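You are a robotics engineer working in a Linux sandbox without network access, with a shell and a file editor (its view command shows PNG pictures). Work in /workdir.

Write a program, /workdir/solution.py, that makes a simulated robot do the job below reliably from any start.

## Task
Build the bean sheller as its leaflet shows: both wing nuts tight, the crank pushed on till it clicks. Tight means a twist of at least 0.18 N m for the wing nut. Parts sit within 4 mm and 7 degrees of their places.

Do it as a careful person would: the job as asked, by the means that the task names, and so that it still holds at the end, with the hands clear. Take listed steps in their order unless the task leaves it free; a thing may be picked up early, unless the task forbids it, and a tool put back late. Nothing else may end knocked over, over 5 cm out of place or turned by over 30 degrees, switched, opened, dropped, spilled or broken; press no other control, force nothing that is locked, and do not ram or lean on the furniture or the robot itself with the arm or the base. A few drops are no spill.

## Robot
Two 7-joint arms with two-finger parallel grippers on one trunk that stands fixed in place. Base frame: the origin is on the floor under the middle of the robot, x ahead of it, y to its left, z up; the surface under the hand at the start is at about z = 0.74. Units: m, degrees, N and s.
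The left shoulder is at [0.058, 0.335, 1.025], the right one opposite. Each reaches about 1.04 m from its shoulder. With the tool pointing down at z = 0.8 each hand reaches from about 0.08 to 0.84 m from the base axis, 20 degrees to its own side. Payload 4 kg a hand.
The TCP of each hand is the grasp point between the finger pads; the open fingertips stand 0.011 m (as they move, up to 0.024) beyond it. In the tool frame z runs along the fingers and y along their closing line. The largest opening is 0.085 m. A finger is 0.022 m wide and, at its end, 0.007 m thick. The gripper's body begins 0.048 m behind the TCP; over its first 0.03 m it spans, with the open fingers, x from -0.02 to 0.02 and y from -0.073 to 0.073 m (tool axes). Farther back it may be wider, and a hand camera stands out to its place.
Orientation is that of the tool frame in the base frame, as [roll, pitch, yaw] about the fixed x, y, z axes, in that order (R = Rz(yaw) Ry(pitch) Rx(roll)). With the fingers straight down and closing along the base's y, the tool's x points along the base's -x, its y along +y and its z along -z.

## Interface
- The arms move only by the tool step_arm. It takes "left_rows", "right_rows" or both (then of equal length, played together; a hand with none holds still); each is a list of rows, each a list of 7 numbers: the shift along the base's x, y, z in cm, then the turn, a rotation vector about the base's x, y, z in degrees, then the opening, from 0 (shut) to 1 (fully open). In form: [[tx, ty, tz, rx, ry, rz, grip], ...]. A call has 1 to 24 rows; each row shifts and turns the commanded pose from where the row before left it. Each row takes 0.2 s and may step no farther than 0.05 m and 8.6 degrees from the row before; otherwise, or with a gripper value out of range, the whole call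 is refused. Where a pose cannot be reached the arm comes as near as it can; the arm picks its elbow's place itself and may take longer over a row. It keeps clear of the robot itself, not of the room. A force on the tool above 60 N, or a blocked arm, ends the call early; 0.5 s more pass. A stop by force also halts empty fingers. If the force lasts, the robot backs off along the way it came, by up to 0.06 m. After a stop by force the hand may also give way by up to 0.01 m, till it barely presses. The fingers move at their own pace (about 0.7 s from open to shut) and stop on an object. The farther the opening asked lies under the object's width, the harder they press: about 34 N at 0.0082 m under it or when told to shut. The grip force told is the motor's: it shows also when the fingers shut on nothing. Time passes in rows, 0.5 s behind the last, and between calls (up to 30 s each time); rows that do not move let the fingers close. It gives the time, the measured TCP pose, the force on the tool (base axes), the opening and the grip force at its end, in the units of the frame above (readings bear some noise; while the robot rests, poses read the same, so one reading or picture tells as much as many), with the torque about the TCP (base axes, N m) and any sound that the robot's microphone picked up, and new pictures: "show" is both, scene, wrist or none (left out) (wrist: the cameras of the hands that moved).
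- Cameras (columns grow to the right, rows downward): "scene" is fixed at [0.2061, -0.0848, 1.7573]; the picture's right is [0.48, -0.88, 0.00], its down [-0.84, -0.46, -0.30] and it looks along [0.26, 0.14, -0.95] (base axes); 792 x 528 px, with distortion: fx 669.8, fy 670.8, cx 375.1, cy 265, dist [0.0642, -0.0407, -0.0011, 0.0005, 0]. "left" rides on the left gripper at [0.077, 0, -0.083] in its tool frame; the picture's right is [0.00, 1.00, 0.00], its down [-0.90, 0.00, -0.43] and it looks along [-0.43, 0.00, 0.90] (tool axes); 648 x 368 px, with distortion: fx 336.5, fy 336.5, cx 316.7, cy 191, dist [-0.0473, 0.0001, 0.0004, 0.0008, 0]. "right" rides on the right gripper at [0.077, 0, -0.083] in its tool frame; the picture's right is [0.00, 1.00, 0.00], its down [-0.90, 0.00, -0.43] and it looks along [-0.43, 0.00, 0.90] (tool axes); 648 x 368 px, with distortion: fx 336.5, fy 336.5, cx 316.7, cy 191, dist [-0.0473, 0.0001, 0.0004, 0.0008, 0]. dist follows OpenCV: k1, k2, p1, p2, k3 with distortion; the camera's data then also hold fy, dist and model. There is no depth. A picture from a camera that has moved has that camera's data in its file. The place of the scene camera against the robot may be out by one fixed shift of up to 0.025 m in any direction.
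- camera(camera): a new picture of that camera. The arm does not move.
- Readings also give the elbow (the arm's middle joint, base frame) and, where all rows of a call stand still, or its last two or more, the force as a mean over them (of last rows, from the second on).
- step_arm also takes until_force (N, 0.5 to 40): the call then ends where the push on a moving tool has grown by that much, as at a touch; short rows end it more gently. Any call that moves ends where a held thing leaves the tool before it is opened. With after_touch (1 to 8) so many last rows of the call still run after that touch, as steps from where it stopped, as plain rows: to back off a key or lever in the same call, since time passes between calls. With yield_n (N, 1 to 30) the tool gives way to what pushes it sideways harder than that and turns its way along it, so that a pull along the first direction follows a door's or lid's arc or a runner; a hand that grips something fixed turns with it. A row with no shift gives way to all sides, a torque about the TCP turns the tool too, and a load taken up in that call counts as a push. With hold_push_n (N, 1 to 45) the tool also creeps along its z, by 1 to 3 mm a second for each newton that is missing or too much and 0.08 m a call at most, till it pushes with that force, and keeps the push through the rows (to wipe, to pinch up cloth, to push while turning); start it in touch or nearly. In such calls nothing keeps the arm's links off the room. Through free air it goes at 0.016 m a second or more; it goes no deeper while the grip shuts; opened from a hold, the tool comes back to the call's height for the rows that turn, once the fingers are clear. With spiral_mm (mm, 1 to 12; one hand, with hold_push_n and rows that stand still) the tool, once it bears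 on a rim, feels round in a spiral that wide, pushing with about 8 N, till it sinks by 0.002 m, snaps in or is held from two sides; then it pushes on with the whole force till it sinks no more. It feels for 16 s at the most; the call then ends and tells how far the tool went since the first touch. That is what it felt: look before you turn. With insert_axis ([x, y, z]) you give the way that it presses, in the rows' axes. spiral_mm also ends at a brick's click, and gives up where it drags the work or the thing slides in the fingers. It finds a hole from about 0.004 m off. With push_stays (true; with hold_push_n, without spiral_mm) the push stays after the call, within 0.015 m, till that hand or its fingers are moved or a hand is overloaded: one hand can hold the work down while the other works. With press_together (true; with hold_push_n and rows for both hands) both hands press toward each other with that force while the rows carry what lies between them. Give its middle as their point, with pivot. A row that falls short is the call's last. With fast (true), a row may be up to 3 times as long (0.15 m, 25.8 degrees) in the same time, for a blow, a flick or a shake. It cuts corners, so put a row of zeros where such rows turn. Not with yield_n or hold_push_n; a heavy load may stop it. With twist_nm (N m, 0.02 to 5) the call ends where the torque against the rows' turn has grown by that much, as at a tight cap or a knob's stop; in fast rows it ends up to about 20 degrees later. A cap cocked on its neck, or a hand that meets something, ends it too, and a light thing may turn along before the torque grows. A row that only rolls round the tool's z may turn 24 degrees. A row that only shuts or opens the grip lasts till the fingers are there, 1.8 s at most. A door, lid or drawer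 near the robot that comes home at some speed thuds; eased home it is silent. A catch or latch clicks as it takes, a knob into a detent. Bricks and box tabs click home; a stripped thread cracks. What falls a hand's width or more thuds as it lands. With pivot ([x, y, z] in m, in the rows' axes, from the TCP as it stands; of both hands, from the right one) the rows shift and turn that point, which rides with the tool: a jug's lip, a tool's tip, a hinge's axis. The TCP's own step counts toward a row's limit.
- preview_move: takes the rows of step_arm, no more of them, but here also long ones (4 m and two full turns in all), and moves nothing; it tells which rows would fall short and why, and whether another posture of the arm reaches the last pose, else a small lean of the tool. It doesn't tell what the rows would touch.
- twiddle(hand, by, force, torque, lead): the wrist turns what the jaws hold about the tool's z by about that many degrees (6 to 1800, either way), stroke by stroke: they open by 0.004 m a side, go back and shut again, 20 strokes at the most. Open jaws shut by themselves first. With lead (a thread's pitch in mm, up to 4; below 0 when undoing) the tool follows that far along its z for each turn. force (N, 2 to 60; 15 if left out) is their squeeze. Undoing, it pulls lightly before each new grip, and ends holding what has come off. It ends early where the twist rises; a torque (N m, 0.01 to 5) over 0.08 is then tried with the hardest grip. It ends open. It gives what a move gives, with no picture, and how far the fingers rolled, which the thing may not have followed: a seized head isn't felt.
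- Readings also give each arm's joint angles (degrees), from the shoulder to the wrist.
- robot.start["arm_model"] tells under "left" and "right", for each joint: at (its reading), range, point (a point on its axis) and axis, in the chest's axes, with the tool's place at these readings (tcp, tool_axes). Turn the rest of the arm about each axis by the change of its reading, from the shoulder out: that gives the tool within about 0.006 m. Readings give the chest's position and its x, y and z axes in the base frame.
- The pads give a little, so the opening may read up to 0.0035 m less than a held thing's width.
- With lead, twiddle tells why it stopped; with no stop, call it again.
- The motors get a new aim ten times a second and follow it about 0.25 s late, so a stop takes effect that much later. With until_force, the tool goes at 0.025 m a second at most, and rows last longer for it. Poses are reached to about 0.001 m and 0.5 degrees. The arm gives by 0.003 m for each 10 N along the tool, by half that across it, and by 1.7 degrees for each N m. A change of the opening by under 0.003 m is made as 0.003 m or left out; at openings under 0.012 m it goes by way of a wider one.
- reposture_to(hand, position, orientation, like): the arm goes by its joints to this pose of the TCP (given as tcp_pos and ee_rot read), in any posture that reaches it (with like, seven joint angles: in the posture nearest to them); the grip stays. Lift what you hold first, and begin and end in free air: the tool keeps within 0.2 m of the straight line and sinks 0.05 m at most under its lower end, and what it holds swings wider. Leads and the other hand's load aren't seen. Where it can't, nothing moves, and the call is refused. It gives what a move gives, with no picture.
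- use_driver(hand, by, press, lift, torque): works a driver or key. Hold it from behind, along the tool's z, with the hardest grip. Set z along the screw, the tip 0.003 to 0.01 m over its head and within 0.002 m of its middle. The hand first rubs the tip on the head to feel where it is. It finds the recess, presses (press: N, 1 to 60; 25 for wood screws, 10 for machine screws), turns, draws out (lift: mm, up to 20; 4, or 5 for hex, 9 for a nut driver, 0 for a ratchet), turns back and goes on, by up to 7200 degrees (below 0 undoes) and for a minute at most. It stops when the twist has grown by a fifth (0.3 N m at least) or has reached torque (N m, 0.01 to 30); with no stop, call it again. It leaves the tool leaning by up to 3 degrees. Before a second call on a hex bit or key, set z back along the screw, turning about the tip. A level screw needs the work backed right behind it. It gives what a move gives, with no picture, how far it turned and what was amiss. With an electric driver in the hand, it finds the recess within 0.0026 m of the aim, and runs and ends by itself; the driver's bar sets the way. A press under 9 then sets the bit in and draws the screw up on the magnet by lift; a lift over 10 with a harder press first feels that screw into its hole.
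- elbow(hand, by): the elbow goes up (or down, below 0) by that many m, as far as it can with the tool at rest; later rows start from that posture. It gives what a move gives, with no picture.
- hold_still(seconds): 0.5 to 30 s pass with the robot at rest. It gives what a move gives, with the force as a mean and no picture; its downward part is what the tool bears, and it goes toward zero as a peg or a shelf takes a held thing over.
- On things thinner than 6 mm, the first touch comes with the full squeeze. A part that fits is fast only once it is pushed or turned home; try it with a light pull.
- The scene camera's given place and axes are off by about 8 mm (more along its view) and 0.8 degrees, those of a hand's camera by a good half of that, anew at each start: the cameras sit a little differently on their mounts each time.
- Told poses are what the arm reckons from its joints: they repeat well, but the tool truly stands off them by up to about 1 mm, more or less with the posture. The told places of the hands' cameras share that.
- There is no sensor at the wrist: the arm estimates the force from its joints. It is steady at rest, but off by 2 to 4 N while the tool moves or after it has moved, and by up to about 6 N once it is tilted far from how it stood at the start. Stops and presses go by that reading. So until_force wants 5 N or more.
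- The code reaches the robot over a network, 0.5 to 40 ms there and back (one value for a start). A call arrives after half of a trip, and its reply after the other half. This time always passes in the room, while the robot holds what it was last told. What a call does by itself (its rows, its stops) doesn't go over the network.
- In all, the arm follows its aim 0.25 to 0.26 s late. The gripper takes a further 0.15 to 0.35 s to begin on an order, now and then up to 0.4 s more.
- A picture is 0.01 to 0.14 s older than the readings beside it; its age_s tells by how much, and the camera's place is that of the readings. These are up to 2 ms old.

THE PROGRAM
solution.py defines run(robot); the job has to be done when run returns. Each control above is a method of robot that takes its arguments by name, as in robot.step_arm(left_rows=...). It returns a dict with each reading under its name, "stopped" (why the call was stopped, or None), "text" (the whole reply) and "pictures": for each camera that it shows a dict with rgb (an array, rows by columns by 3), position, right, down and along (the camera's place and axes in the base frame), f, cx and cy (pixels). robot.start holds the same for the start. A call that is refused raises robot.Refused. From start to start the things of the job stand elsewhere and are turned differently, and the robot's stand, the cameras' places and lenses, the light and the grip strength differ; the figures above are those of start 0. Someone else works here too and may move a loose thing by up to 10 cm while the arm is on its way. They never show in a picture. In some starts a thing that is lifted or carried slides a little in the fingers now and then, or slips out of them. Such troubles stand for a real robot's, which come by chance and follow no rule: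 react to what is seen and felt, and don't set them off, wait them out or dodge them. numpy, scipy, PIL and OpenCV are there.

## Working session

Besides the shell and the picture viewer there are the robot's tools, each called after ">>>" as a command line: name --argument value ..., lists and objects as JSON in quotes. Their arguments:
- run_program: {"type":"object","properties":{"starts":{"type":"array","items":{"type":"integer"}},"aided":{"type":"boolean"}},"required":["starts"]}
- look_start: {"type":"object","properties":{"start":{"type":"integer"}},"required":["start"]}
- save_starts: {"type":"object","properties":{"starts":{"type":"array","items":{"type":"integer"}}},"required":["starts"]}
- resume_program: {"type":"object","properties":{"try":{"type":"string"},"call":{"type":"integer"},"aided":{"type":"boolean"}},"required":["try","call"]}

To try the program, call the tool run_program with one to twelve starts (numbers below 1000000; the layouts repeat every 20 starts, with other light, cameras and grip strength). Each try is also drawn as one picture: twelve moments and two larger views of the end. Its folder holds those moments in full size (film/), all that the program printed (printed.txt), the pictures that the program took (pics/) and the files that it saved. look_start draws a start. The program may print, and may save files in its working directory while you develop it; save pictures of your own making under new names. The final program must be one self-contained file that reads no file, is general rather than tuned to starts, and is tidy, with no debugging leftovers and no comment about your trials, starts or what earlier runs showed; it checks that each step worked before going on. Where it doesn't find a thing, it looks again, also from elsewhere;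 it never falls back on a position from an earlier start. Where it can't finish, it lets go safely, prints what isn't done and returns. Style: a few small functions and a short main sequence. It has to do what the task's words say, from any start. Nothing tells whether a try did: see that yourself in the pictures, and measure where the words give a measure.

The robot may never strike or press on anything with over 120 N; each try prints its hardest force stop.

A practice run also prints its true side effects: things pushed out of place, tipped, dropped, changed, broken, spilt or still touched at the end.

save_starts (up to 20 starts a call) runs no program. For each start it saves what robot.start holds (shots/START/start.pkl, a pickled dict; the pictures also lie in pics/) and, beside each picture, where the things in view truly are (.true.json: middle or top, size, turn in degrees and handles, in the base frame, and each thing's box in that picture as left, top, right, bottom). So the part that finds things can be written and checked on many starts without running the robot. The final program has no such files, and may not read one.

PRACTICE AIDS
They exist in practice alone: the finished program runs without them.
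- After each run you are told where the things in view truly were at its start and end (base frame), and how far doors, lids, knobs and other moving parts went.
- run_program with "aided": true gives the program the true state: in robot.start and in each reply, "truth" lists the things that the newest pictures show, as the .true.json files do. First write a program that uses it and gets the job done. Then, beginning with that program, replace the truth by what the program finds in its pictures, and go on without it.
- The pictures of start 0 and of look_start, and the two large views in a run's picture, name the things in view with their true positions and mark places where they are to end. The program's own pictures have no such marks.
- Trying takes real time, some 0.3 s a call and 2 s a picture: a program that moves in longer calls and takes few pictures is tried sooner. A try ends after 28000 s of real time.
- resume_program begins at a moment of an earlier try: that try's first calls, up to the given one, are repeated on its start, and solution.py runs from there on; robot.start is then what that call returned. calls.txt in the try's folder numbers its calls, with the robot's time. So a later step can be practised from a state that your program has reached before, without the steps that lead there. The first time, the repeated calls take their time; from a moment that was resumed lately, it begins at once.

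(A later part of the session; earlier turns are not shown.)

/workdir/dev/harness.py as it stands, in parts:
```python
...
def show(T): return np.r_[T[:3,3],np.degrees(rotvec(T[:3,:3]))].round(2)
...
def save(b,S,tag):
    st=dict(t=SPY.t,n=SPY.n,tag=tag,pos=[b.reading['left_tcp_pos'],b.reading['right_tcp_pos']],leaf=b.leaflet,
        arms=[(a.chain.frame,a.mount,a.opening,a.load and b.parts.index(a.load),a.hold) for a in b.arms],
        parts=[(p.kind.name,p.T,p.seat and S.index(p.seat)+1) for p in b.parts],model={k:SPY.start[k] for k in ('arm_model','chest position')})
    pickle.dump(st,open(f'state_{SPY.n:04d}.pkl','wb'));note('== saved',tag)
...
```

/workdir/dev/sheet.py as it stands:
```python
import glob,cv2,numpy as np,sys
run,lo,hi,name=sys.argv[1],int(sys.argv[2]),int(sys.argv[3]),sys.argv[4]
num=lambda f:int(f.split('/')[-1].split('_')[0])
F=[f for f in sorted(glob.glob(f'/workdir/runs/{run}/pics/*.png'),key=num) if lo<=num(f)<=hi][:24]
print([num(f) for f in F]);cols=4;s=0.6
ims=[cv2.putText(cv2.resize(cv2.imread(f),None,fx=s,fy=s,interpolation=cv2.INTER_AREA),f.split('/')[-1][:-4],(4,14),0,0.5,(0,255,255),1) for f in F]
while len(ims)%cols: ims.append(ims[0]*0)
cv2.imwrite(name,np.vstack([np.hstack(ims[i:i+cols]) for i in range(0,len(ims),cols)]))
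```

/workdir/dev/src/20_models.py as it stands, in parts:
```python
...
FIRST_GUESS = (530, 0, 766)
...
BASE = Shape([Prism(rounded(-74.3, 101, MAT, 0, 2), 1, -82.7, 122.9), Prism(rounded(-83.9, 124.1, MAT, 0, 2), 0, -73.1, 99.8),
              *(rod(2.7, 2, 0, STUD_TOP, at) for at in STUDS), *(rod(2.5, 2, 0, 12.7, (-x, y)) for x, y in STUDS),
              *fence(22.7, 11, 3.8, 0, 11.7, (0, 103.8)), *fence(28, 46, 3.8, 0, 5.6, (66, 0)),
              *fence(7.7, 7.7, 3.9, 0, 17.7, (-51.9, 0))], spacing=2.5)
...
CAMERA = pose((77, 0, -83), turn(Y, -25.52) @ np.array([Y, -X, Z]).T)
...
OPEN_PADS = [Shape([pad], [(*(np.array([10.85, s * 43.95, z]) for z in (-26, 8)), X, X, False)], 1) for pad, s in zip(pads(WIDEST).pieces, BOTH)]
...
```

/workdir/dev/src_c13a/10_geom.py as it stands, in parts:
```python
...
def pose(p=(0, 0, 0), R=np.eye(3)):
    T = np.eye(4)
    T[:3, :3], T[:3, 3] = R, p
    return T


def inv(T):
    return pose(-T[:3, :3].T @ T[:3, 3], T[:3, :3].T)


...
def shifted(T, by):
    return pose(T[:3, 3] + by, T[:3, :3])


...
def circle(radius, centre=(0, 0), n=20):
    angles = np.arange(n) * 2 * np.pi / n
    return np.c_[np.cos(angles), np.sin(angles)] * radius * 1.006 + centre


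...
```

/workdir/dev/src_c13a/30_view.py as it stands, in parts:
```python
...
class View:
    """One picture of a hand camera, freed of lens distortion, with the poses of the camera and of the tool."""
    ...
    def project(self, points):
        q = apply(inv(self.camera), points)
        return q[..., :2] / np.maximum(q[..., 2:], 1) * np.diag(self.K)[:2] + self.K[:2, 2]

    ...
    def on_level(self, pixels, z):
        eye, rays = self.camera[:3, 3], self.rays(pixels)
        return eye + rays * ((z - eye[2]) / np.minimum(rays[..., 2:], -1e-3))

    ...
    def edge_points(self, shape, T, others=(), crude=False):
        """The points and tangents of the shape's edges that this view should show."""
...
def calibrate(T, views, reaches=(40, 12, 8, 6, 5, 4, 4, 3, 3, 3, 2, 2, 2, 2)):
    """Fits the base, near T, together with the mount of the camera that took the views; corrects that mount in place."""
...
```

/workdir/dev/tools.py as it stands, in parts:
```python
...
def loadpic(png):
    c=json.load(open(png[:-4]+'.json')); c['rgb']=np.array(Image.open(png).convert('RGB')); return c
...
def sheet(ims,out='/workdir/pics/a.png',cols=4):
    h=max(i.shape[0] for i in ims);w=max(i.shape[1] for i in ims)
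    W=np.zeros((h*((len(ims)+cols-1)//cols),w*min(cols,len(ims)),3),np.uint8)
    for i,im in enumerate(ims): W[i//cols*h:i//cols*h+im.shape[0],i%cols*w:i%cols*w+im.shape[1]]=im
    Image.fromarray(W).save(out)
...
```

View /tmp/a.png

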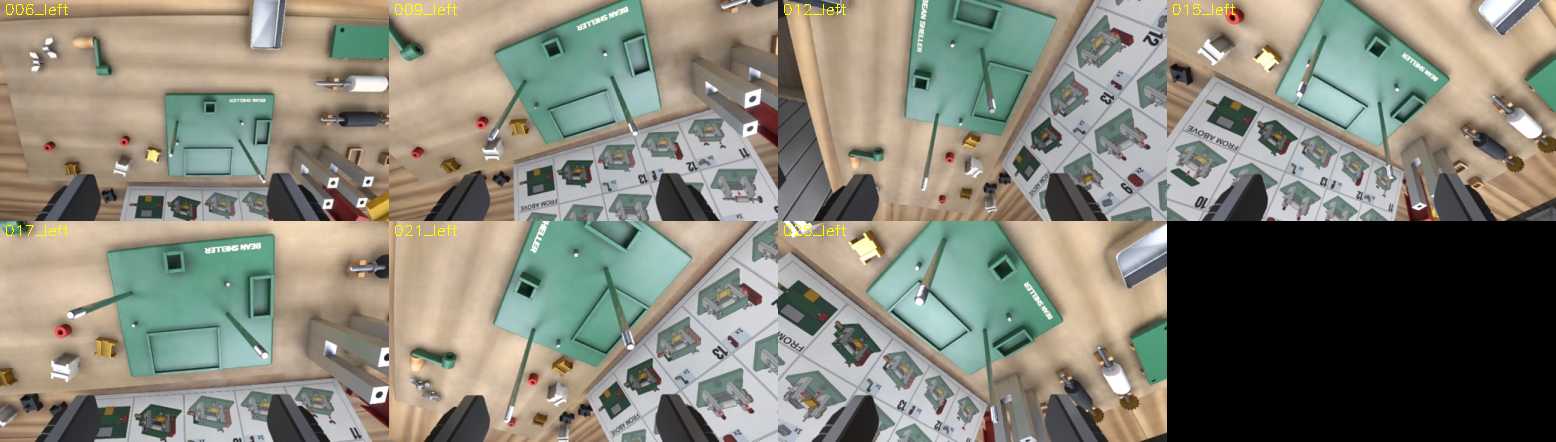

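```bash
cd /workdir/dev; cat off.py | head -40; cat > fb1.py <<'E'
from dry import *
def view_of(f):
    p=loadpic(f);C=pose(np.array(p['position'])*1000,np.c_[p['right'],p['down'],p['along']]);C[:3,:3]=Rotation.from_matrix(C[:3,:3]).as_matrix()
    return View(p,pose(-np.array(FIRST_GUESS))@C@inv(CAMERA),CAMERA.copy(),85)
if __name__=='__main__':
    v=view_of('/workdir/runs/040_start186/pics/006_left.png')
    r,g,b=cv2.split(v.rgb.astype(float))
    green=cv2.morphologyEx(np.uint8((g>1.25*r)&(g>b)),cv2.MORPH_OPEN,np.ones((3,3)))
    count,labels,stats,_=cv2.connectedComponentsWithStats(green)
    m=labels==1+stats[1:,4].argmax();P=v.on_level(np.argwhere(m)[:,::-1],0);lo,hi=np.percentile(P,(1,99),axis=0);print(lo,hi,hi-lo,(lo+hi)/2-BASE.centre)
    im=v.rgb.copy();im[green>0]=(0,0,255);im[m]=(255,0,255);Image.fromarray(np.hstack([v.rgb,im])).save('/tmp/a.png')
E
python3 fb1.py
```

```text
"offline bench from a saved state"
from dry import *
def bench_at(f):
    st=pickle.load(open(f if f[0]=='/' else '/workdir/runs/'+f,'rb'));n=int(f.split('start')[1].split('/')[0])%20
    R=Fake(n);b=Bench(R);b.reading=R.r;S=seats();K={k.name:k for k in KIT};b.leaflet=st['leaf']
    for name,T,i in st['parts']:
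        p=Part(K[name],T);b.parts.append(p)
        if i: p.seat=S[i-1];S[i-1].part=p
    for a,(fr,m,o,l,h) in zip(b.arms,st['arms']): a.chain.frame,a.mount=fr,m
    for a in b.arms: a.park()
    return b,S
def tell(m):
    tl=lambda T:int(round(np.degrees(np.arccos(np.clip(-T[2,2],-1,1)))))
    H=inv(m.start.part)@m.start.tool
    return f"{m.arm.name[0]} cost {m.cost:4.1f} room ({m.start.room[0]:.1f} {m.end.room[0]:.1f}) w {m.start.width} open {m.start.opening} {m.end.opening} lean {tl(m.start.tool)} {tl(m.end.tool)} tip {backed(H,-tip_reach(m.start.width))[:3,3].round()} end part {show(m.end.part)} tool z {m.end.tool[:3,2].round(2)} x {m.end.tool[:3,0].round(2)} seat {bool(m.seat)}"
[  1.71 -47.45   0.  ] [170.1  165.48   0.  ] [168.38 212.93   0.  ] [ 72.55  38.91 -62.77]
```

View /tmp/a.png

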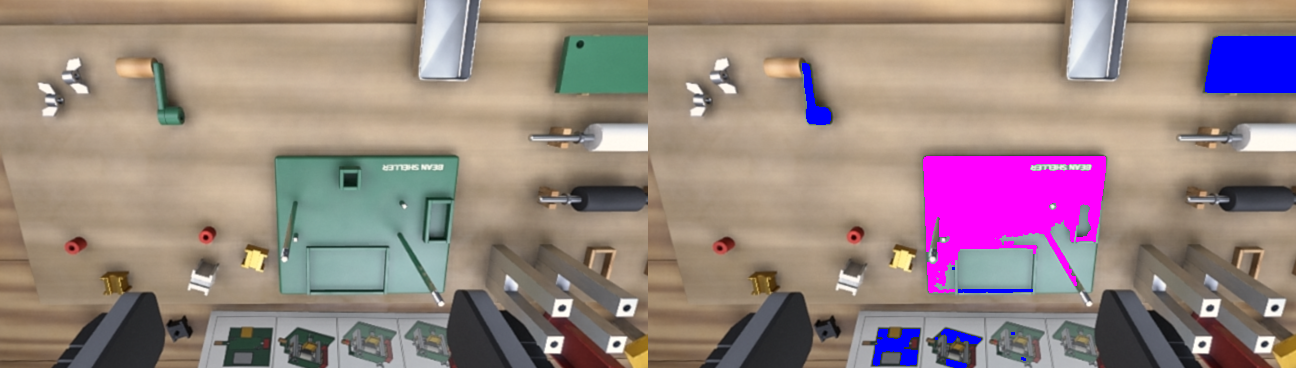

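```bash
cd /workdir/dev; cat > fb2.py <<'E'
from fb1 import *
ims=[]
for ids in ((9,12,15),(17,21,25)):
    V=[view_of(f'/workdir/runs/040_start186/pics/{i:03d}_left.png') for i in ids];m=CAMERA.copy()
    for v in V: v.mount=m;v.tool=shifted(v.tool,(-72.55,-38.9,0))
    def draw(T):
        out=[]
        for v in V:
            im=v.rgb.copy()
            for s,P in [(BASE,T),*((p,v.tool) for p in OPEN_PADS)]:
                for p in v.project(v.edge_points(s,P)[0]): cv2.circle(im,(int(p[0]*8),int(p[1]*8)),6,(255,0,255),-1,cv2.LINE_AA,3)
            out.append(im)
        return out
    if ids[0]==9: ims+=draw(pose())
    T,share=calibrate(pose(),V);print(show(T),share,show(inv(CAMERA)@m))
    ims+=draw(T)
sheet(ims,'/tmp/a.png',3)
E
python3 fb2.py
```

```text
[ -1.6   3.3 -13.    0.    0.   -0.9] 0.2543673646429677 [ 4.1 -3.7 17.9  1.7 -0.2  0.4]
[-1.   2.5 -7.4 -0.  -0.  -1.2] 0.2508930529061819 [ 5.  -4.9 18.6  1.  -0.7  0.6]
```

View /tmp/a.png

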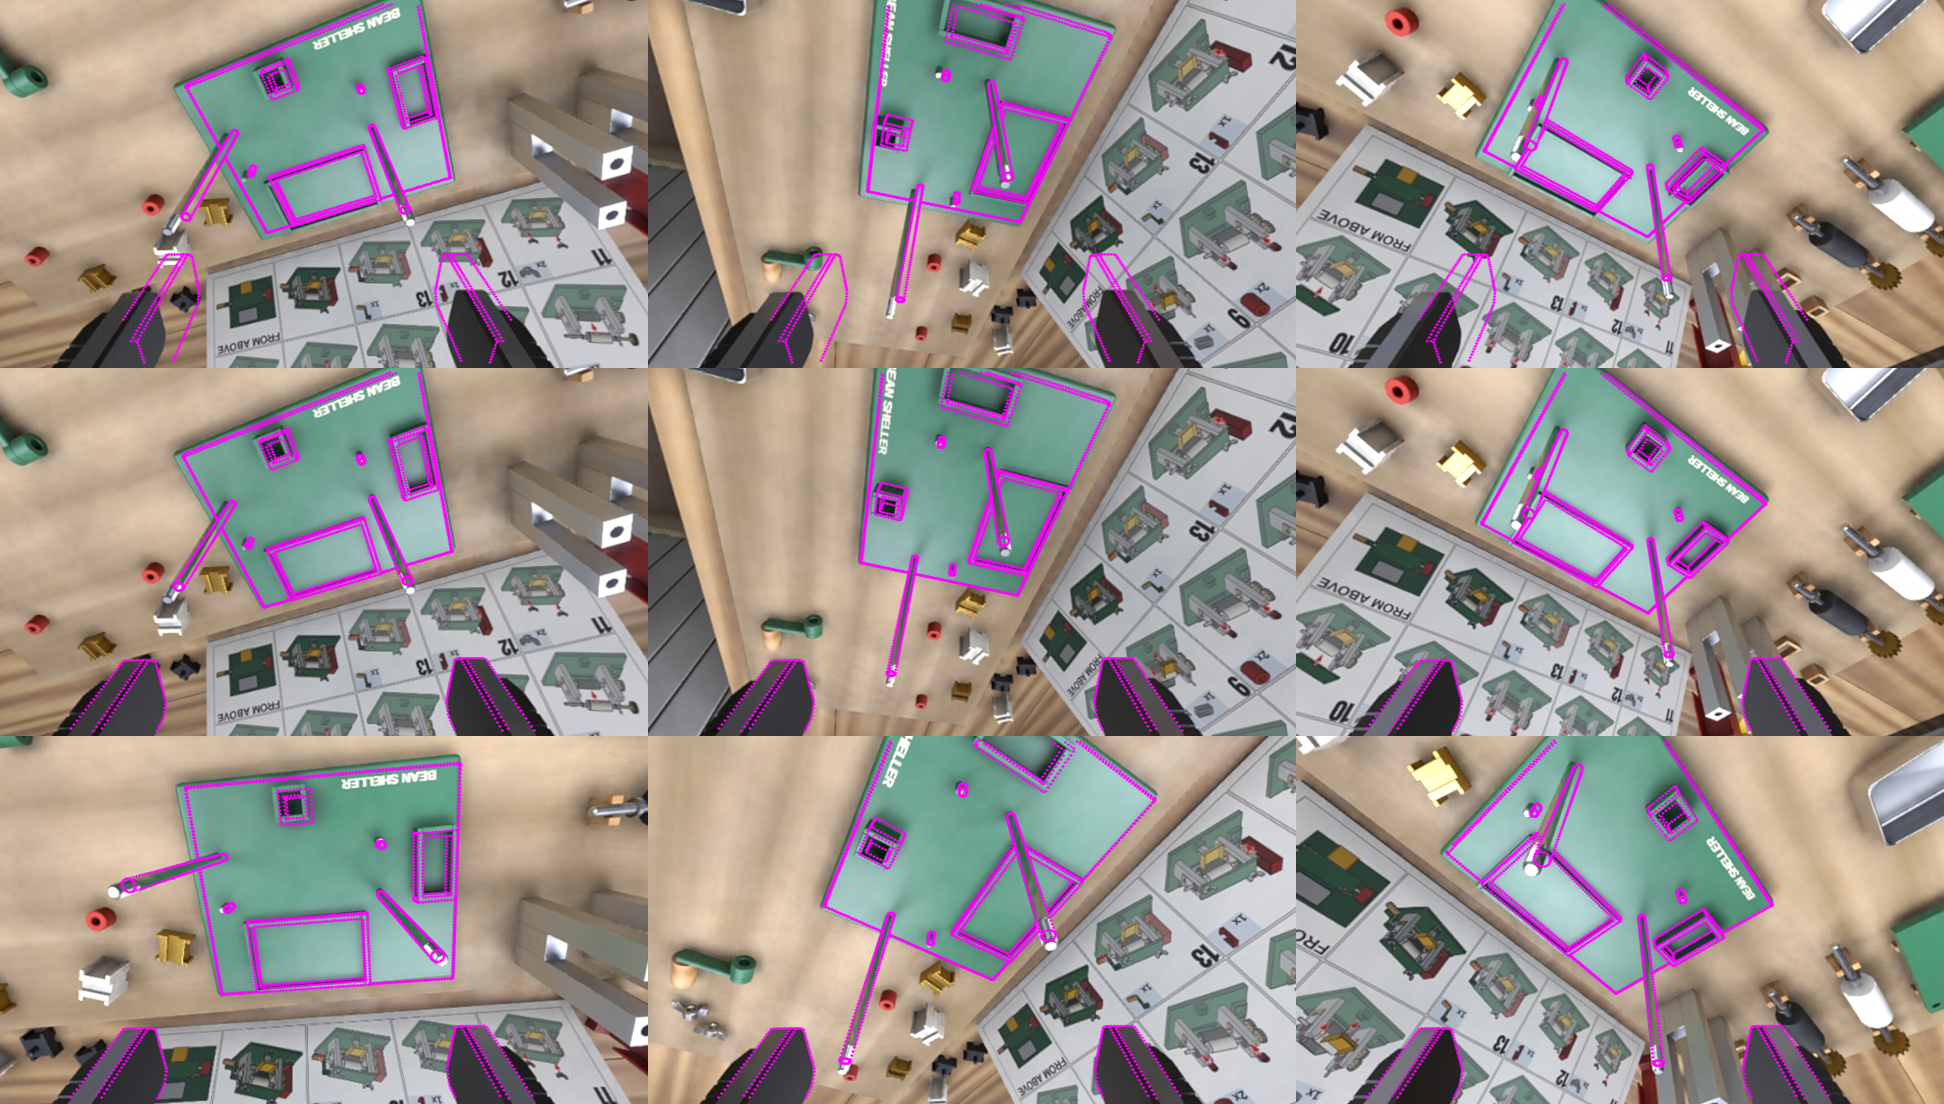

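```bash
cd /workdir/dev; ls ../runs/040_start189/pics/*.png | xargs -n1 basename | sort -n | tail -75 | tr '\n' ' '; echo; tail -330 ../runs/040_start189/calls.txt | awk '{printf "%s:%s%s ", $1, substr($4,1,1), ($4=="camera"?"":sprintf("%.1f",$2-p)); p=$2; if(NF>4) printf "[%s] ", $0}'; cat e11.py
```

```text
979_left.png 982_left.png 989_left.png 993_left.png 1006_left.png 1008_left.png 1132_left.png 1135_left.png 1140_left.png 1150_left.png 1159_left.png 1161_left.png 1167_left.png 1177_left.png 1192_left.png 1194_left.png 1198_left.png 1207_left.png 1211_left.png 1222_left.png 1224_left.png 1344_left.png 1346_left.png 1349_left.png 1353_left.png 1356_left.png 1374_left.png 1376_left.png 1379_left.png 1388_left.png 1405_left.png 1410_left.png 1413_left.png 1422_left.png 1427_left.png 1439_left.png 1441_left.png 1443_left.png 1445_left.png 1447_left.png 1449_left.png 1451_left.png 1454_left.png 1463_left.png 1473_left.png 1475_left.png 1481_left.png 1490_left.png 1502_left.png 1504_left.png 1507_left.png 1516_left.png 1525_left.png 1527_left.png 1529_left.png 1533_left.png 1535_left.png 1537_left.png 1539_left.png 1545_right.png 1554_right.png 1568_left.png 1570_left.png 1573_left.png 1582_left.png 1586_left.png 1599_left.png 1604_left.png 1607_right.png 1609_right.png 1612_right.png 1621_right.png 1629_right.png 1652_right.png 1660_right.png 
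1266:s3166.1 1267:s0.9 1268:s0.9 1269:s0.9 1270:s0.9 1271:s1.3 1272:s5.1 1273:s2.0 1274:s3.7 1275:s0.9 1276:s1.5 1277:s1.6 1278:s0.9 1279:s0.9 1280:s1.3 1281:s1.3 1282:c 1283:r3.9 1284:c 1285:s3.2 1286:r10.7 1287:c 1288:s3.8 1289:r13.0 1290:s1.3 1291:c 1292:s31.2 1293:r4.2 1294:c 1295:s1.2 1296:s3.1 1297:s1.0 1298:s0.9 1299:s0.9 1300:s0.9 1301:s1.8 1302:s1.7 1303:s3.2 1304:r3.7 1305:s1.9 1306:s4.4 1307:s1.1 1308:s1.7 1309:s1.1 1310:r14.4 1311:c 1312:r13.2 1313:c 1314:s19.2 1315:r3.4 1316:c 1317:s1.2 1318:s3.1 1319:s0.9 1320:s0.9 1321:s0.9 1322:s0.9 1323:s1.3 1324:s1.7 1325:c 1326:s4.0 1327:r2.9 1328:r2.8 1329:r1.7 1330:r1.8 1331:r2.8 1332:s2.1 1333:s3.9 1334:s1.4 1335:s1.9 1336:s1.1 1337:s1.4 1338:r2.9 1339:r3.0 1340:s1.1 1341:c 1342:r2.8 1343:r2.6 1344:r2.9 1345:r2.6 1346:c 1347:s17.7 1348:r3.3 1349:c 1350:s1.2 1351:s3.1 1352:s0.9 1353:s0.9 1354:s0.9 1355:s0.9 1356:s1.3 1357:s2.4 1358:c 1359:s2.5 1360:r4.0 1361:s1.9 1362:c 1363:s2.1 1364:s1.7 1365:s1.6 1366:s2.3 1367:r1.2 1368:r1.1 1369:s1.3 1370:s2.0 1371:s1.3 1372:s1.3 1373:r5.0 1374:c 1375:r15.1 1376:c 1377:r15.8 1378:c 1379:r15.9 1380:c 1381:r13.5 1382:c 1383:r33.8 1384:c 1385:r13.0 1386:c 1387:s31.3 1388:r5.5 1389:c 1390:s1.3 1391:s3.1 1392:s0.9 1393:s0.9 1394:s0.9 1395:s0.9 1396:s1.3 1397:s1.7 1398:c 1399:s1.6 1400:r2.3 1401:s1.1 1402:s4.5 1403:s1.1 1404:s1.7 1405:s1.1 1406:r10.4 1407:c 1408:r13.1 1409:c 1410:s13.2 1411:s1.2 1412:r3.3 1413:r3.4 1414:s1.1 1415:c 1416:s1.2 1417:s3.1 1418:s1.0 1419:s0.9 1420:s0.9 1421:s0.9 1422:s1.8 1423:s1.7 1424:c 1425:s1.2 1426:r3.9 1427:r4.2 1428:s1.1 1429:s4.8 1430:s1.3 1431:s1.7 1432:s1.1 1433:r14.5 1434:s0.9 1435:c 1436:r13.5 1437:c 1438:s11.2 1439:r3.4 1440:c 1441:s1.2 1442:s3.1 1443:s0.9 1444:s0.9 1445:s0.9 1446:s0.9 1447:s1.3 1448:s1.7 1449:c 1450:s3.3 1451:r5.0 1452:r3.9 1453:s1.3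 1454:s1.7 1455:s1.3 1456:s0.7 1457:r2.5 1458:c 1459:r15.0 1460:c 1461:r15.2 1462:c 1463:r16.0 1464:s0.9 1465:c 1466:r13.2 1467:c 1468:r18.5 1469:c 1470:r13.1 1471:c 1472:s17.2 1473:r7.1 1474:r6.7 1475:r2.6 1476:r2.8 1477:c 1478:s1.2 1479:s3.1 1480:s0.9 1481:s0.9 1482:s0.9 1483:s1.0 1484:s1.2 1485:s1.8 1486:c 1487:s2.7 1488:r2.4 1489:r2.4 1490:r2.3 1491:r2.4 1492:s1.1 1493:s4.8 1494:s1.1 1495:s1.9 1496:s1.1 1497:r4.6 1498:r4.0 1499:r3.2 1500:c 1501:r13.4 1502:c 1503:s14.1 1504:r2.5 1505:c 1506:s1.3 1507:s3.1 1508:s0.9 1509:s0.9 1510:s0.9 1511:s0.9 1512:s1.1 1513:s1.7 1514:c 1515:s2.2 1516:r2.0 1517:s1.5 1518:c 1519:s1.9 1520:s2.9 1521:s0.9 1522:s1.2 1523:s0.9 1524:s0.9 1525:s0.9 1526:s0.9 1527:s2.5 1528:s1.1 1529:s1.9 1530:s1.1 1531:c 1532:s1.5 1533:r9.9 1534:s0.9 1535:c 1536:r4.5 1537:r3.1 1538:c 1539:r13.1 1540:c 1541:s18.6 1542:r6.8 1543:c 1544:s1.2 1545:s3.1 1546:s0.9 1547:s0.9 1548:s0.9 1549:s0.9 1550:s1.3 1551:s1.7 1552:c 1553:r3.8 1554:r3.5 1555:s0.9 1556:s1.7 1557:r3.3 1558:s0.9 1559:s3.0 1560:c 1561:s1.8 1562:s1.9 1563:s0.9 1564:s0.9 1565:s0.9 1566:s1.2 1567:s3.3 1568:s0.9 1569:s0.9 1570:s0.9 1571:s0.9 1572:s0.9 1573:s0.9 1574:s0.9 1575:s0.9 1576:s0.9 1577:s1.0 1578:s0.9 1579:s0.9 1580:s1.1 1581:s1.9 1582:s1.1 1583:c 1584:s1.8 1585:s0.9 1586:r3.1 1587:s1.1 1588:r3.5 1589:r2.9 1590:s1.1 1591:c 1592:s2.4 1593:r2.0 1594:r1.7 1595:s1.5 def run(robot):
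    b,S=begin(robot)
    try:
        for i,seat in enumerate(S):
            if seat.part and not (seat.kind is NUT and seat.part.T[2,3]>129): continue
            fill(b,seat);b.arms[0].grip(b.arms[0].opening);save(b,S,f'{i} {seat.kind.name}')
        print('DONE')
    except Snag as e: print('snag',e);note('FATAL',e)
    stand_clear(b)
    print('cpu',time.process_time(),'sim',SPY.t,'calls',SPY.n)
```

View /workdir/runs/040_start189/film.png

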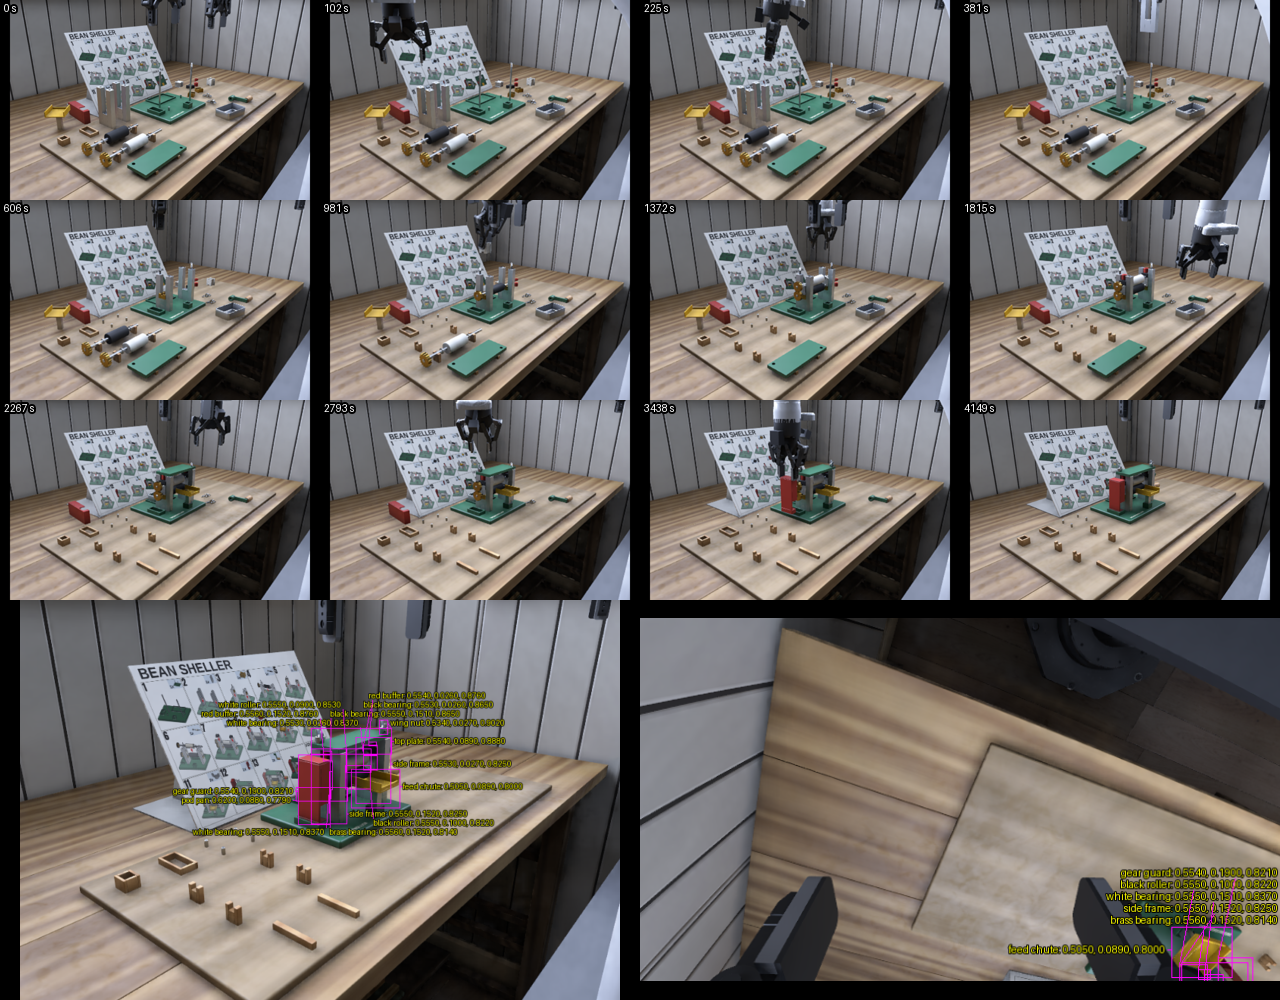

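```bash
cd /workdir/dev; python3 sheet.py 040_start189 1374 1530 /tmp/a.png; sed -n '1347,1374p' ../runs/040_start189/calls.txt | tr '\n' ';'; cat build.py; ls *.py | tr '\n' ' '
```

```text
[1374, 1376, 1379, 1388, 1405, 1410, 1413, 1422, 1427, 1439, 1441, 1443, 1445, 1447, 1449, 1451, 1454, 1463, 1473, 1475, 1481, 1490, 1502, 1504]
1347 3414.6 s step_arm;1348 3417.9 s reposture_to;1349 3417.9 s camera;1350 3419.1 s step_arm;1351 3422.2 s step_arm;1352 3423.1 s step_arm;1353 3424.0 s step_arm;1354 3424.9 s step_arm;1355 3425.8 s step_arm;1356 3427.1 s step_arm;1357 3429.5 s step_arm;1358 3429.6 s camera;1359 3432.1 s step_arm;1360 3436.1 s reposture_to;1361 3438.0 s step_arm;1362 3438.0 s camera;1363 3440.1 s step_arm;1364 3441.8 s step_arm;1365 3443.4 s step_arm;1366 3445.7 s step_arm;1367 3446.9 s reposture_to;1368 3448.0 s reposture_to;1369 3449.3 s step_arm;1370 3451.3 s step_arm;1371 3452.6 s step_arm;1372 3453.9 s step_arm;1373 3458.9 s reposture_to;1374 3458.9 s camera;import sys,glob,re
t=''.join(open(f).read() for f in sorted(glob.glob('/workdir/dev/src/*.py')))
if sys.argv[1]=='final': t=''.join(l for l in t.splitlines(True) if not l.rstrip().endswith('# dev'))
else: t+=open('/workdir/dev/harness.py').read()+open(f'/workdir/dev/{sys.argv[1]}').read()
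compile(t,'s','exec');open('/workdir/solution.py','w').write(t);print(len(t.splitlines()),'lines')
build.py c1.py c2.py c3.py c4.py c5.py c6.py c7.py cam.py d1.py d2.py d3.py d4.py d5.py d6.py data.py dead.py dims.py dry.py e1.py e10.py e11.py e12.py e13.py e14.py e2.py e3.py e4.py e5.py e6.py e7.py e8.py e9.py e_c12.py e_c12b.py e_c12c.py ed.py f1.py f2.py f3.py f4.py f5.py f6.py f7.py f8.py fb1.py fb2.py fd.py final_v1.py final_v2.py final_v3.py g1.py g2.py g3.py g4.py h1.py harness.py i1.py k1.py k2.py k3.py k4.py k5.py k6.py k7.py k8.py k9.py k9b.py lib0.py lint.py mem.py mem2.py mont.py n1.py n2.py n3.py n4.py n5.py off.py p1.py p2.py p_c10a.py p_c10b.py p_c10c.py p_c10d.py pf.py q1.py r1.py rep.py s1.py s157.py sheet.py shots.py solution_dev_e11.py st1.py st2.py t1.py tools.py u1.py u2.py u3.py v1.py v2.py v3.py w1.py w2.py w3.py w4.py w5.py w6.py w7.py w8.py w9.py x1.py x2.py z1.py zoom.py 
```

View /tmp/a.png

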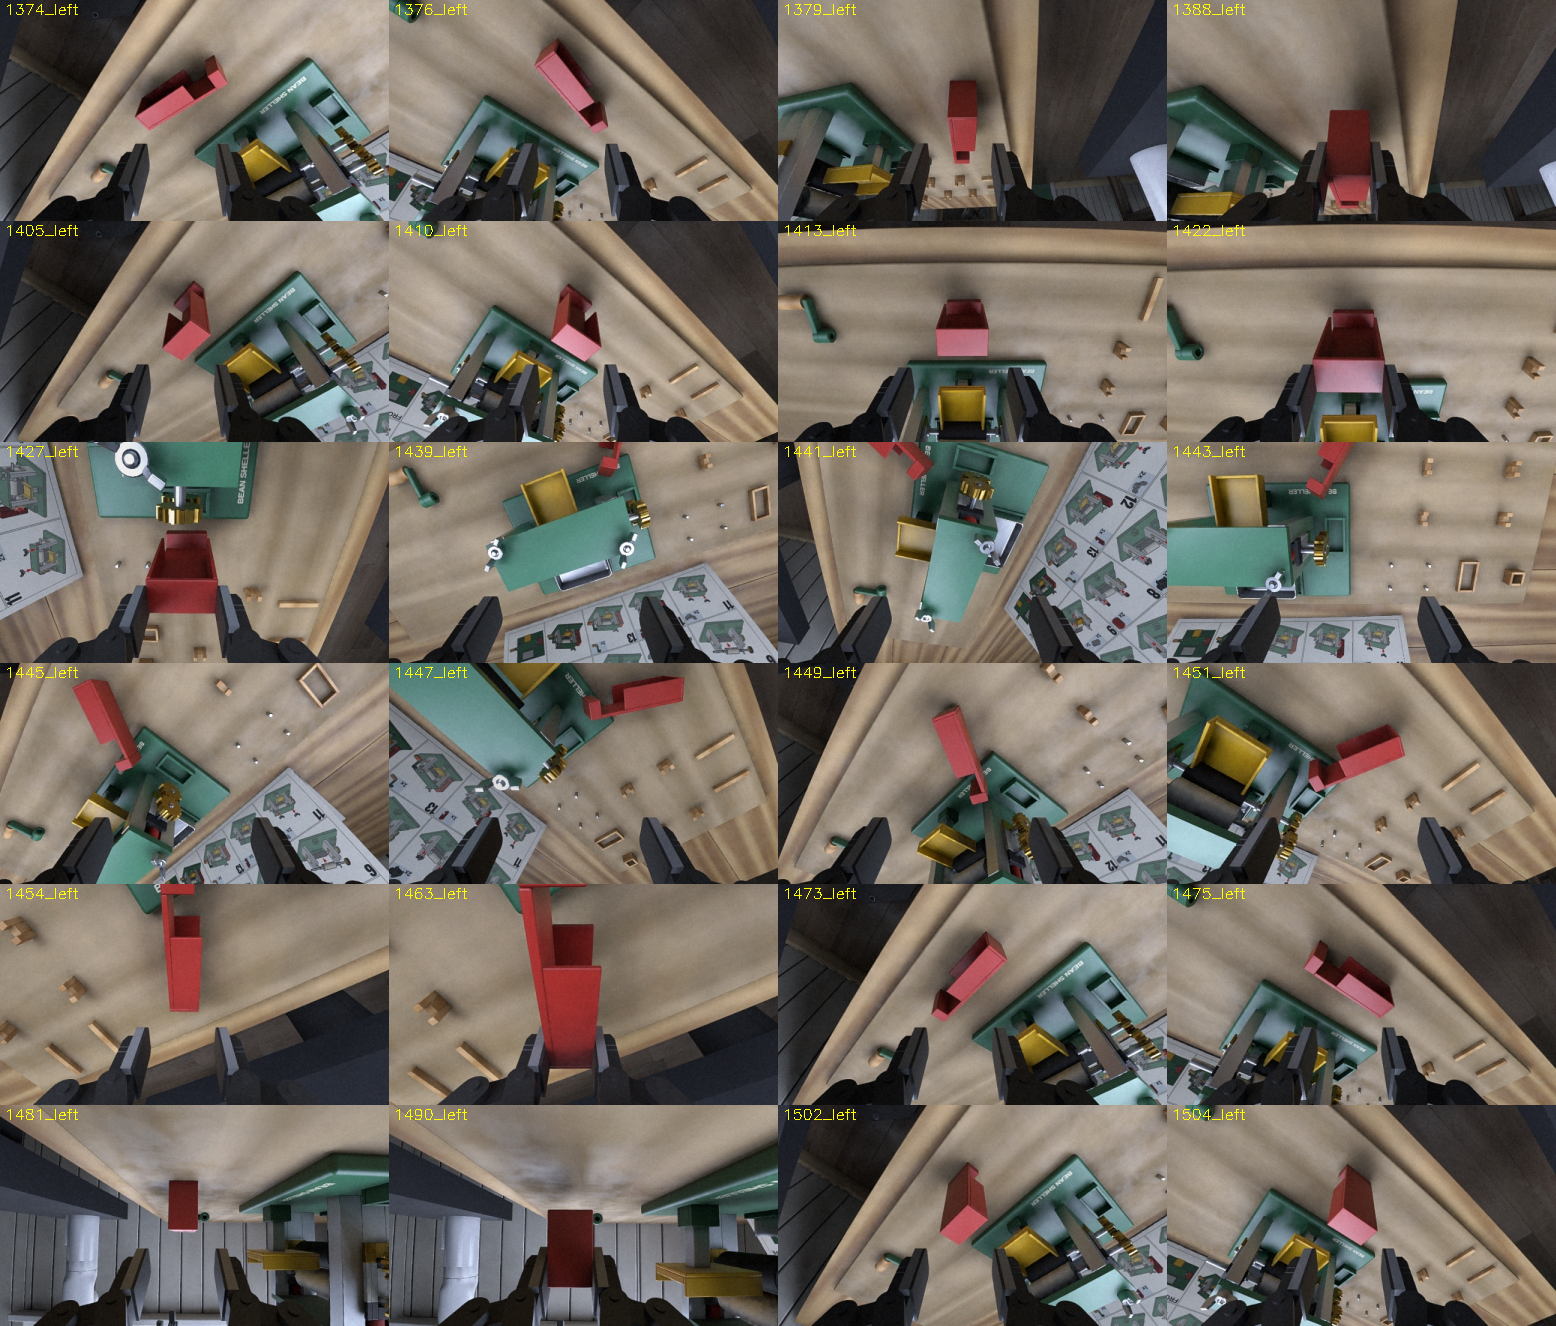

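```bash
cd /workdir/dev; ls -la ../runs/040_start189/film; cat harness.py | head -90
```

```text
total 3540
drwxr-xr-x 2 agent agent   4096 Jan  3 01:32 .
drwxr-xr-x 4 agent agent   4096 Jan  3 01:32 ..
-rw-r--r-- 1 agent agent 309186 Jan  1  1970 00_0s.png
-rw-r--r-- 1 agent agent 301886 Jan  1  1970 01_102s.png
-rw-r--r-- 1 agent agent 303398 Jan  1  1970 02_225s.png
-rw-r--r-- 1 agent agent 300749 Jan  1  1970 03_381s.png
-rw-r--r-- 1 agent agent 300506 Jan  1  1970 04_606s.png
-rw-r--r-- 1 agent agent 302537 Jan  1  1970 05_981s.png
-rw-r--r-- 1 agent agent 296924 Jan  1  1970 06_1372s.png
-rw-r--r-- 1 agent agent 301987 Jan  1  1970 07_1815s.png
-rw-r--r-- 1 agent agent 295105 Jan  1  1970 08_2267s.png
-rw-r--r-- 1 agent agent 297215 Jan  1  1970 09_2793s.png
-rw-r--r-- 1 agent agent 290706 Jan  1  1970 10_3438s.png
-rw-r--r-- 1 agent agent 293461 Jan  1  1970 11_4149s.png


# ================= dev harness
import pickle, time, json, os, sys, glob, traceback
np.set_printoptions(precision=2,suppress=True,linewidth=200)
SPY=None
def show(T): return np.r_[T[:3,3],np.degrees(rotvec(T[:3,:3]))].round(2)
def note(*a):
    with open('log.txt','a') as f:
        print(f'[{SPY.n} {SPY.t:.0f}s]',*[round(float(x),2) if isinstance(x,(float,np.floating)) else x for x in a],file=f)
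def wrong(part,T,tool=None):
    L=SPY.truth
    if T is None: return ''
    if isinstance(L,dict): L=L.get('things') or [t for l in L.values() for t in l]
    L=[t for t in L or [] if part.kind.name in t['name']]
    if not L: return ''
    o=inv(SPY.bench.arms[0].chain.frame)[:3,3];o=np.array([round((o[0]-3)/50)*50+3,round((o[1]-40)/50)*50+40,766])
    c=apply(T,part.kind.shape.centre);t=min(L,key=lambda t:np.linalg.norm(np.array(t['centre'])*1000-o-c));e=np.array(t['centre'])*1000-o-c
    return f"TRUE {(e if tool is None else e@tool[:3,:3]).round(1)} tilt {t.get('tilt')} vs {np.degrees(np.arccos(min(1,abs(T[2,2])))):.0f}"
class Spy:
    def __init__(s,robot):
        global SPY
        s._r=robot;s.n=0;s.start=robot.start;s.Refused=robot.Refused;s.t=robot.start['time_s'];s.bench=None;s.truth=None;SPY=s
    def __getattr__(s,k):
        f=getattr(s._r,k)
        def g(**kw):
            s.n+=1
            r=f(**kw);s.t=r.get('time_s',s.t)
            if k=='camera': s.truth=r.get('truth')
            h=kw.get('hand') or kw.get('camera') or ('left' if 'left_rows' in kw else 'right')
            ls=[l for l in r['text'].split('\n') if not l.startswith(('left_','right_','time_s','chest','truth'))]
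            with open('texts.txt','a') as o: print(s.n,k,h,{a:b for a,b in kw.items() if 'rows' not in a and a not in('hand','camera','like','position','orientation','insert_axis')},'|',' / '.join(ls)[:500],*[r.get(f'{h}_{x}') for x in('tcp_pos','ft_force','wrist_torque','gripper_width','grip_force')],file=o)
            if k=='camera' and s.bench:
                a=next(a for a in s.bench.arms if a.name==kw['camera'])
                with open('shots.pkl','ab') as o: pickle.dump(dict(n=s.n,arm=a.name,tool=a.tool,mount=a.mount.copy(),width=a.width,load=a.load and a.load.kind.name,hold=a.hold,truth=s.truth,leaf=s.bench.leaflet,seated=[bool(p.seat) for p in s.bench.parts if p is not a.load],parts=[(p.kind.name,p.T) for p in s.bench.parts if p is not a.load]),o)
            return r
        return g
def save(b,S,tag):
    st=dict(t=SPY.t,n=SPY.n,tag=tag,pos=[b.reading['left_tcp_pos'],b.reading['right_tcp_pos']],leaf=b.leaflet,
        arms=[(a.chain.frame,a.mount,a.opening,a.load and b.parts.index(a.load),a.hold) for a in b.arms],
        parts=[(p.kind.name,p.T,p.seat and S.index(p.seat)+1) for p in b.parts],model={k:SPY.start[k] for k in ('arm_model','chest position')})
    pickle.dump(st,open(f'state_{SPY.n:04d}.pkl','wb'));note('== saved',tag)
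def restore(robot,S):
    for f in sorted(glob.glob('/workdir/runs/*/state_*.pkl'))[::-1]:
        st=pickle.load(open(f,'rb'))
        if abs(st['t']-robot.start['time_s'])<1 and np.allclose(st['pos'],[robot.start['left_tcp_pos'],robot.start['right_tcp_pos']],atol=1e-3): break
    else: raise Exception('no state')
    robot.start=dict(robot.start,**st['model']);robot.n=st['n'];b=Bench(robot);K={k.name:k for k in KIT};b.leaflet=st['leaf']
    for name,T,i in st['parts']:
        p=Part(K[name],T);b.parts.append(p)
        if i: p.seat=S[i-1];S[i-1].part=p
    for a,(fr,m,o,l,h) in zip(b.arms,st['arms']):
        a.chain.frame,a.mount,a.opening,a.hold=fr,m,o,h;a.load=None if l is None else b.parts[l]
    note('restored',f);return b
def begin(robot):
    robot=Spy(robot);S=seats()
    if robot.t>0: b=robot.bench=restore(robot,S)
    else:
        b=robot.bench=Bench(robot);b.survey();b.arms[0].grip(b.arms[0].opening);save(b,S,'survey')
    return b,S
```

```bash
cd /workdir/dev; python3 -c "
import cv2
a=cv2.imread('/workdir/runs/040_start189/film/10_3438s.png');print(a.shape);a=cv2.resize(a[:260,150:450],None,fx=2.83,fy=2.83,interpolation=cv2.INTER_CUBIC)[:736]
import numpy as np
b=np.vstack([cv2.imread('/workdir/runs/040_start189/pics/%d_left.png'%i) for i in (1422,1427)]);cv2.imwrite('/tmp/a.png',np.hstack([a,b]))"; cat ../runs/040_start189/pics/1427_left.json; cat src/40_kin.py
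```

```text
(400, 640, 3)
{"position": [0.5521, 0.1569, 0.9946], "right": [-0.9999, -0.0125, 0.0003], "down": [-0.0111, 0.9049, 0.4256], "along": [-0.0057, 0.4254, -0.9049], "f": 336.5, "cx": 316.7, "cy": 191.0, "fy": 336.5, "dist": [-0.0473, 0.0001, 0.0004, 0.0008, 0], "model": "radial", "age_s": 0.041}

# ---------------------------------------------------------------- arm kinematics

SWINGS = np.arange(-84, 85, 6)


def spin(axis, angles):
    """Rotation matrices about the axis 1 (y) or 2 (z) for an array of angles in radians."""
    i, j = (2, 0) if axis == 1 else (0, 1)
    R = np.zeros(np.shape(angles) + (3, 3))
    R[..., axis, axis], R[..., i, i], R[..., j, j] = 1, np.cos(angles), np.cos(angles)
    R[..., j, i], R[..., i, j] = np.sin(angles), -np.sin(angles)
    return R


class Chain:
    """An arm with a ball shoulder, an elbow and a ball wrist, taken from the robot's own description.

    frame is the pose of the robot's base on the bench, as this arm reckons it.
    """

    def __init__(self, model, chest):
        T, points, axes = pose(np.array(chest) * 1000), [], []
        for angle, point, axis in zip(model["at"], np.array(model["point"]) * 1000, model["axis"]):
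            points.append(apply(T, point))
            axes.append(T[:3, :3] @ axis)
            T = T @ pose(point - turn(axis, -angle) @ point, turn(axis, -angle))
        self.points, self.axes = np.array(points), np.round(axes)
        self.home = T @ pose(np.array(model["tcp"]) * 1000, Rotation.from_matrix(np.array(model["tool_axes"]).T).as_matrix())
        self.limits, self.signs = np.array(model["range"]), self.axes.sum(1)
        self.shoulder = np.r_[points[0][:2], points[1][2]]
        self.upper, self.fore, self.hand = np.diff([points[1][2], points[3][2], points[5][2], self.home[2, 3]])
        self.frame = pose(-np.array(FIRST_GUESS))

    def forward(self, joints):
        """The tool's pose, and a point on each joint's axis with that axis."""
        T, points, axes = self.frame, [], []
        for angle, point, axis in zip(joints, self.points, self.axes):
            points.append(apply(T, point))
            axes.append(T[:3, :3] @ axis)
            R = turn(axis, angle)
            T = T @ pose(point - R @ point, R)
        return T @ self.home, np.array(points), np.array(axes)

    def follow(self, joints, target, steps=4):
        """The joint angles at the target, reached with the least joint motion."""
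        for k in range(steps + 2):
            T, points, axes = self.forward(joints)
            J = np.r_[np.cross(axes, T[:3, 3] - points).T / 1000, axes.T]
            twist = offset(T, target) * np.repeat([0.001, 1], 3) / max(1, steps - k)
            joints = joints + np.degrees(J.T @ np.linalg.solve(J @ J.T + 1e-5 * np.eye(6), twist))
        return joints

    def stages(self, start, end):
        """Postures on the way from start to end, so close that the tool goes nearly straight from one to the next."""
        path = np.array([self.forward(joints)[0][:3, 3] for joints in np.linspace(start, end, 5)])
        if np.linalg.norm(path - np.linspace(path[0], path[-1], 5), axis=1).max() < 45:
            return [end]
        return self.stages(start, (start + end) / 2) + self.stages((start + end) / 2, end)

    def postures(self, T):
        """Rough joint angles that bring the tool to T, four for each elbow swing, and the elbow's places; None out of reach."""
        T = inv(self.frame) @ T
        span = T[:3, 3] - self.hand * T[:3, 2] - self.shoulder
        length = np.linalg.norm(span)
        along = (length ** 2 + self.upper ** 2 - self.fore ** 2) / (2 * length)
        if abs(along) >= self.upper:
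            return None
        side = unit(np.cross(Z, span))
        swing = np.radians(SWINGS)[:, None]
        upper = unit(span) * along + np.sqrt(self.upper ** 2 - along ** 2) * (np.cos(swing) * np.cross(unit(span), side) + np.sin(swing) * side)

        def aim(v):
            return np.arctan2(v[:, 1], v[:, 0]), np.arccos(np.clip(unit(v)[:, 2], -1, 1))

        a1, a2 = aim(upper)
        R = spin(2, a1) @ spin(1, a2)
        a3, a4 = aim(np.einsum("nji,nj->ni", R, span - upper))
        R = (R @ spin(2, a3) @ spin(1, a4)).transpose(0, 2, 1) @ T[:3, :3] @ self.home[:3, :3].T
        a5, a6 = aim(R[:, :, 2])
        q = np.degrees([a1, a2, a3, a4, a5, a6, np.arctan2(R[:, 2, 1], -R[:, 2, 0])]).T
        q = np.r_[q, q * (1, -1, 1, 1, 1, 1, 1) + (180, 0, 180, 0, 0, 0, 0)]
        q = np.r_[q, q * (1, 1, 1, 1, 1, -1, 1) + (0, 0, 0, 0, 180, 0, 180)]
        return (q * self.signs + 180) % 360 - 180, apply(self.frame, self.shoulder + upper)

    def slack(self, joints):
        """How far the joint nearest to an end of its range is from it."""
        return np.minimum(joints - self.limits[:, 0], self.limits[:, 1] - joints).min(-1)
```

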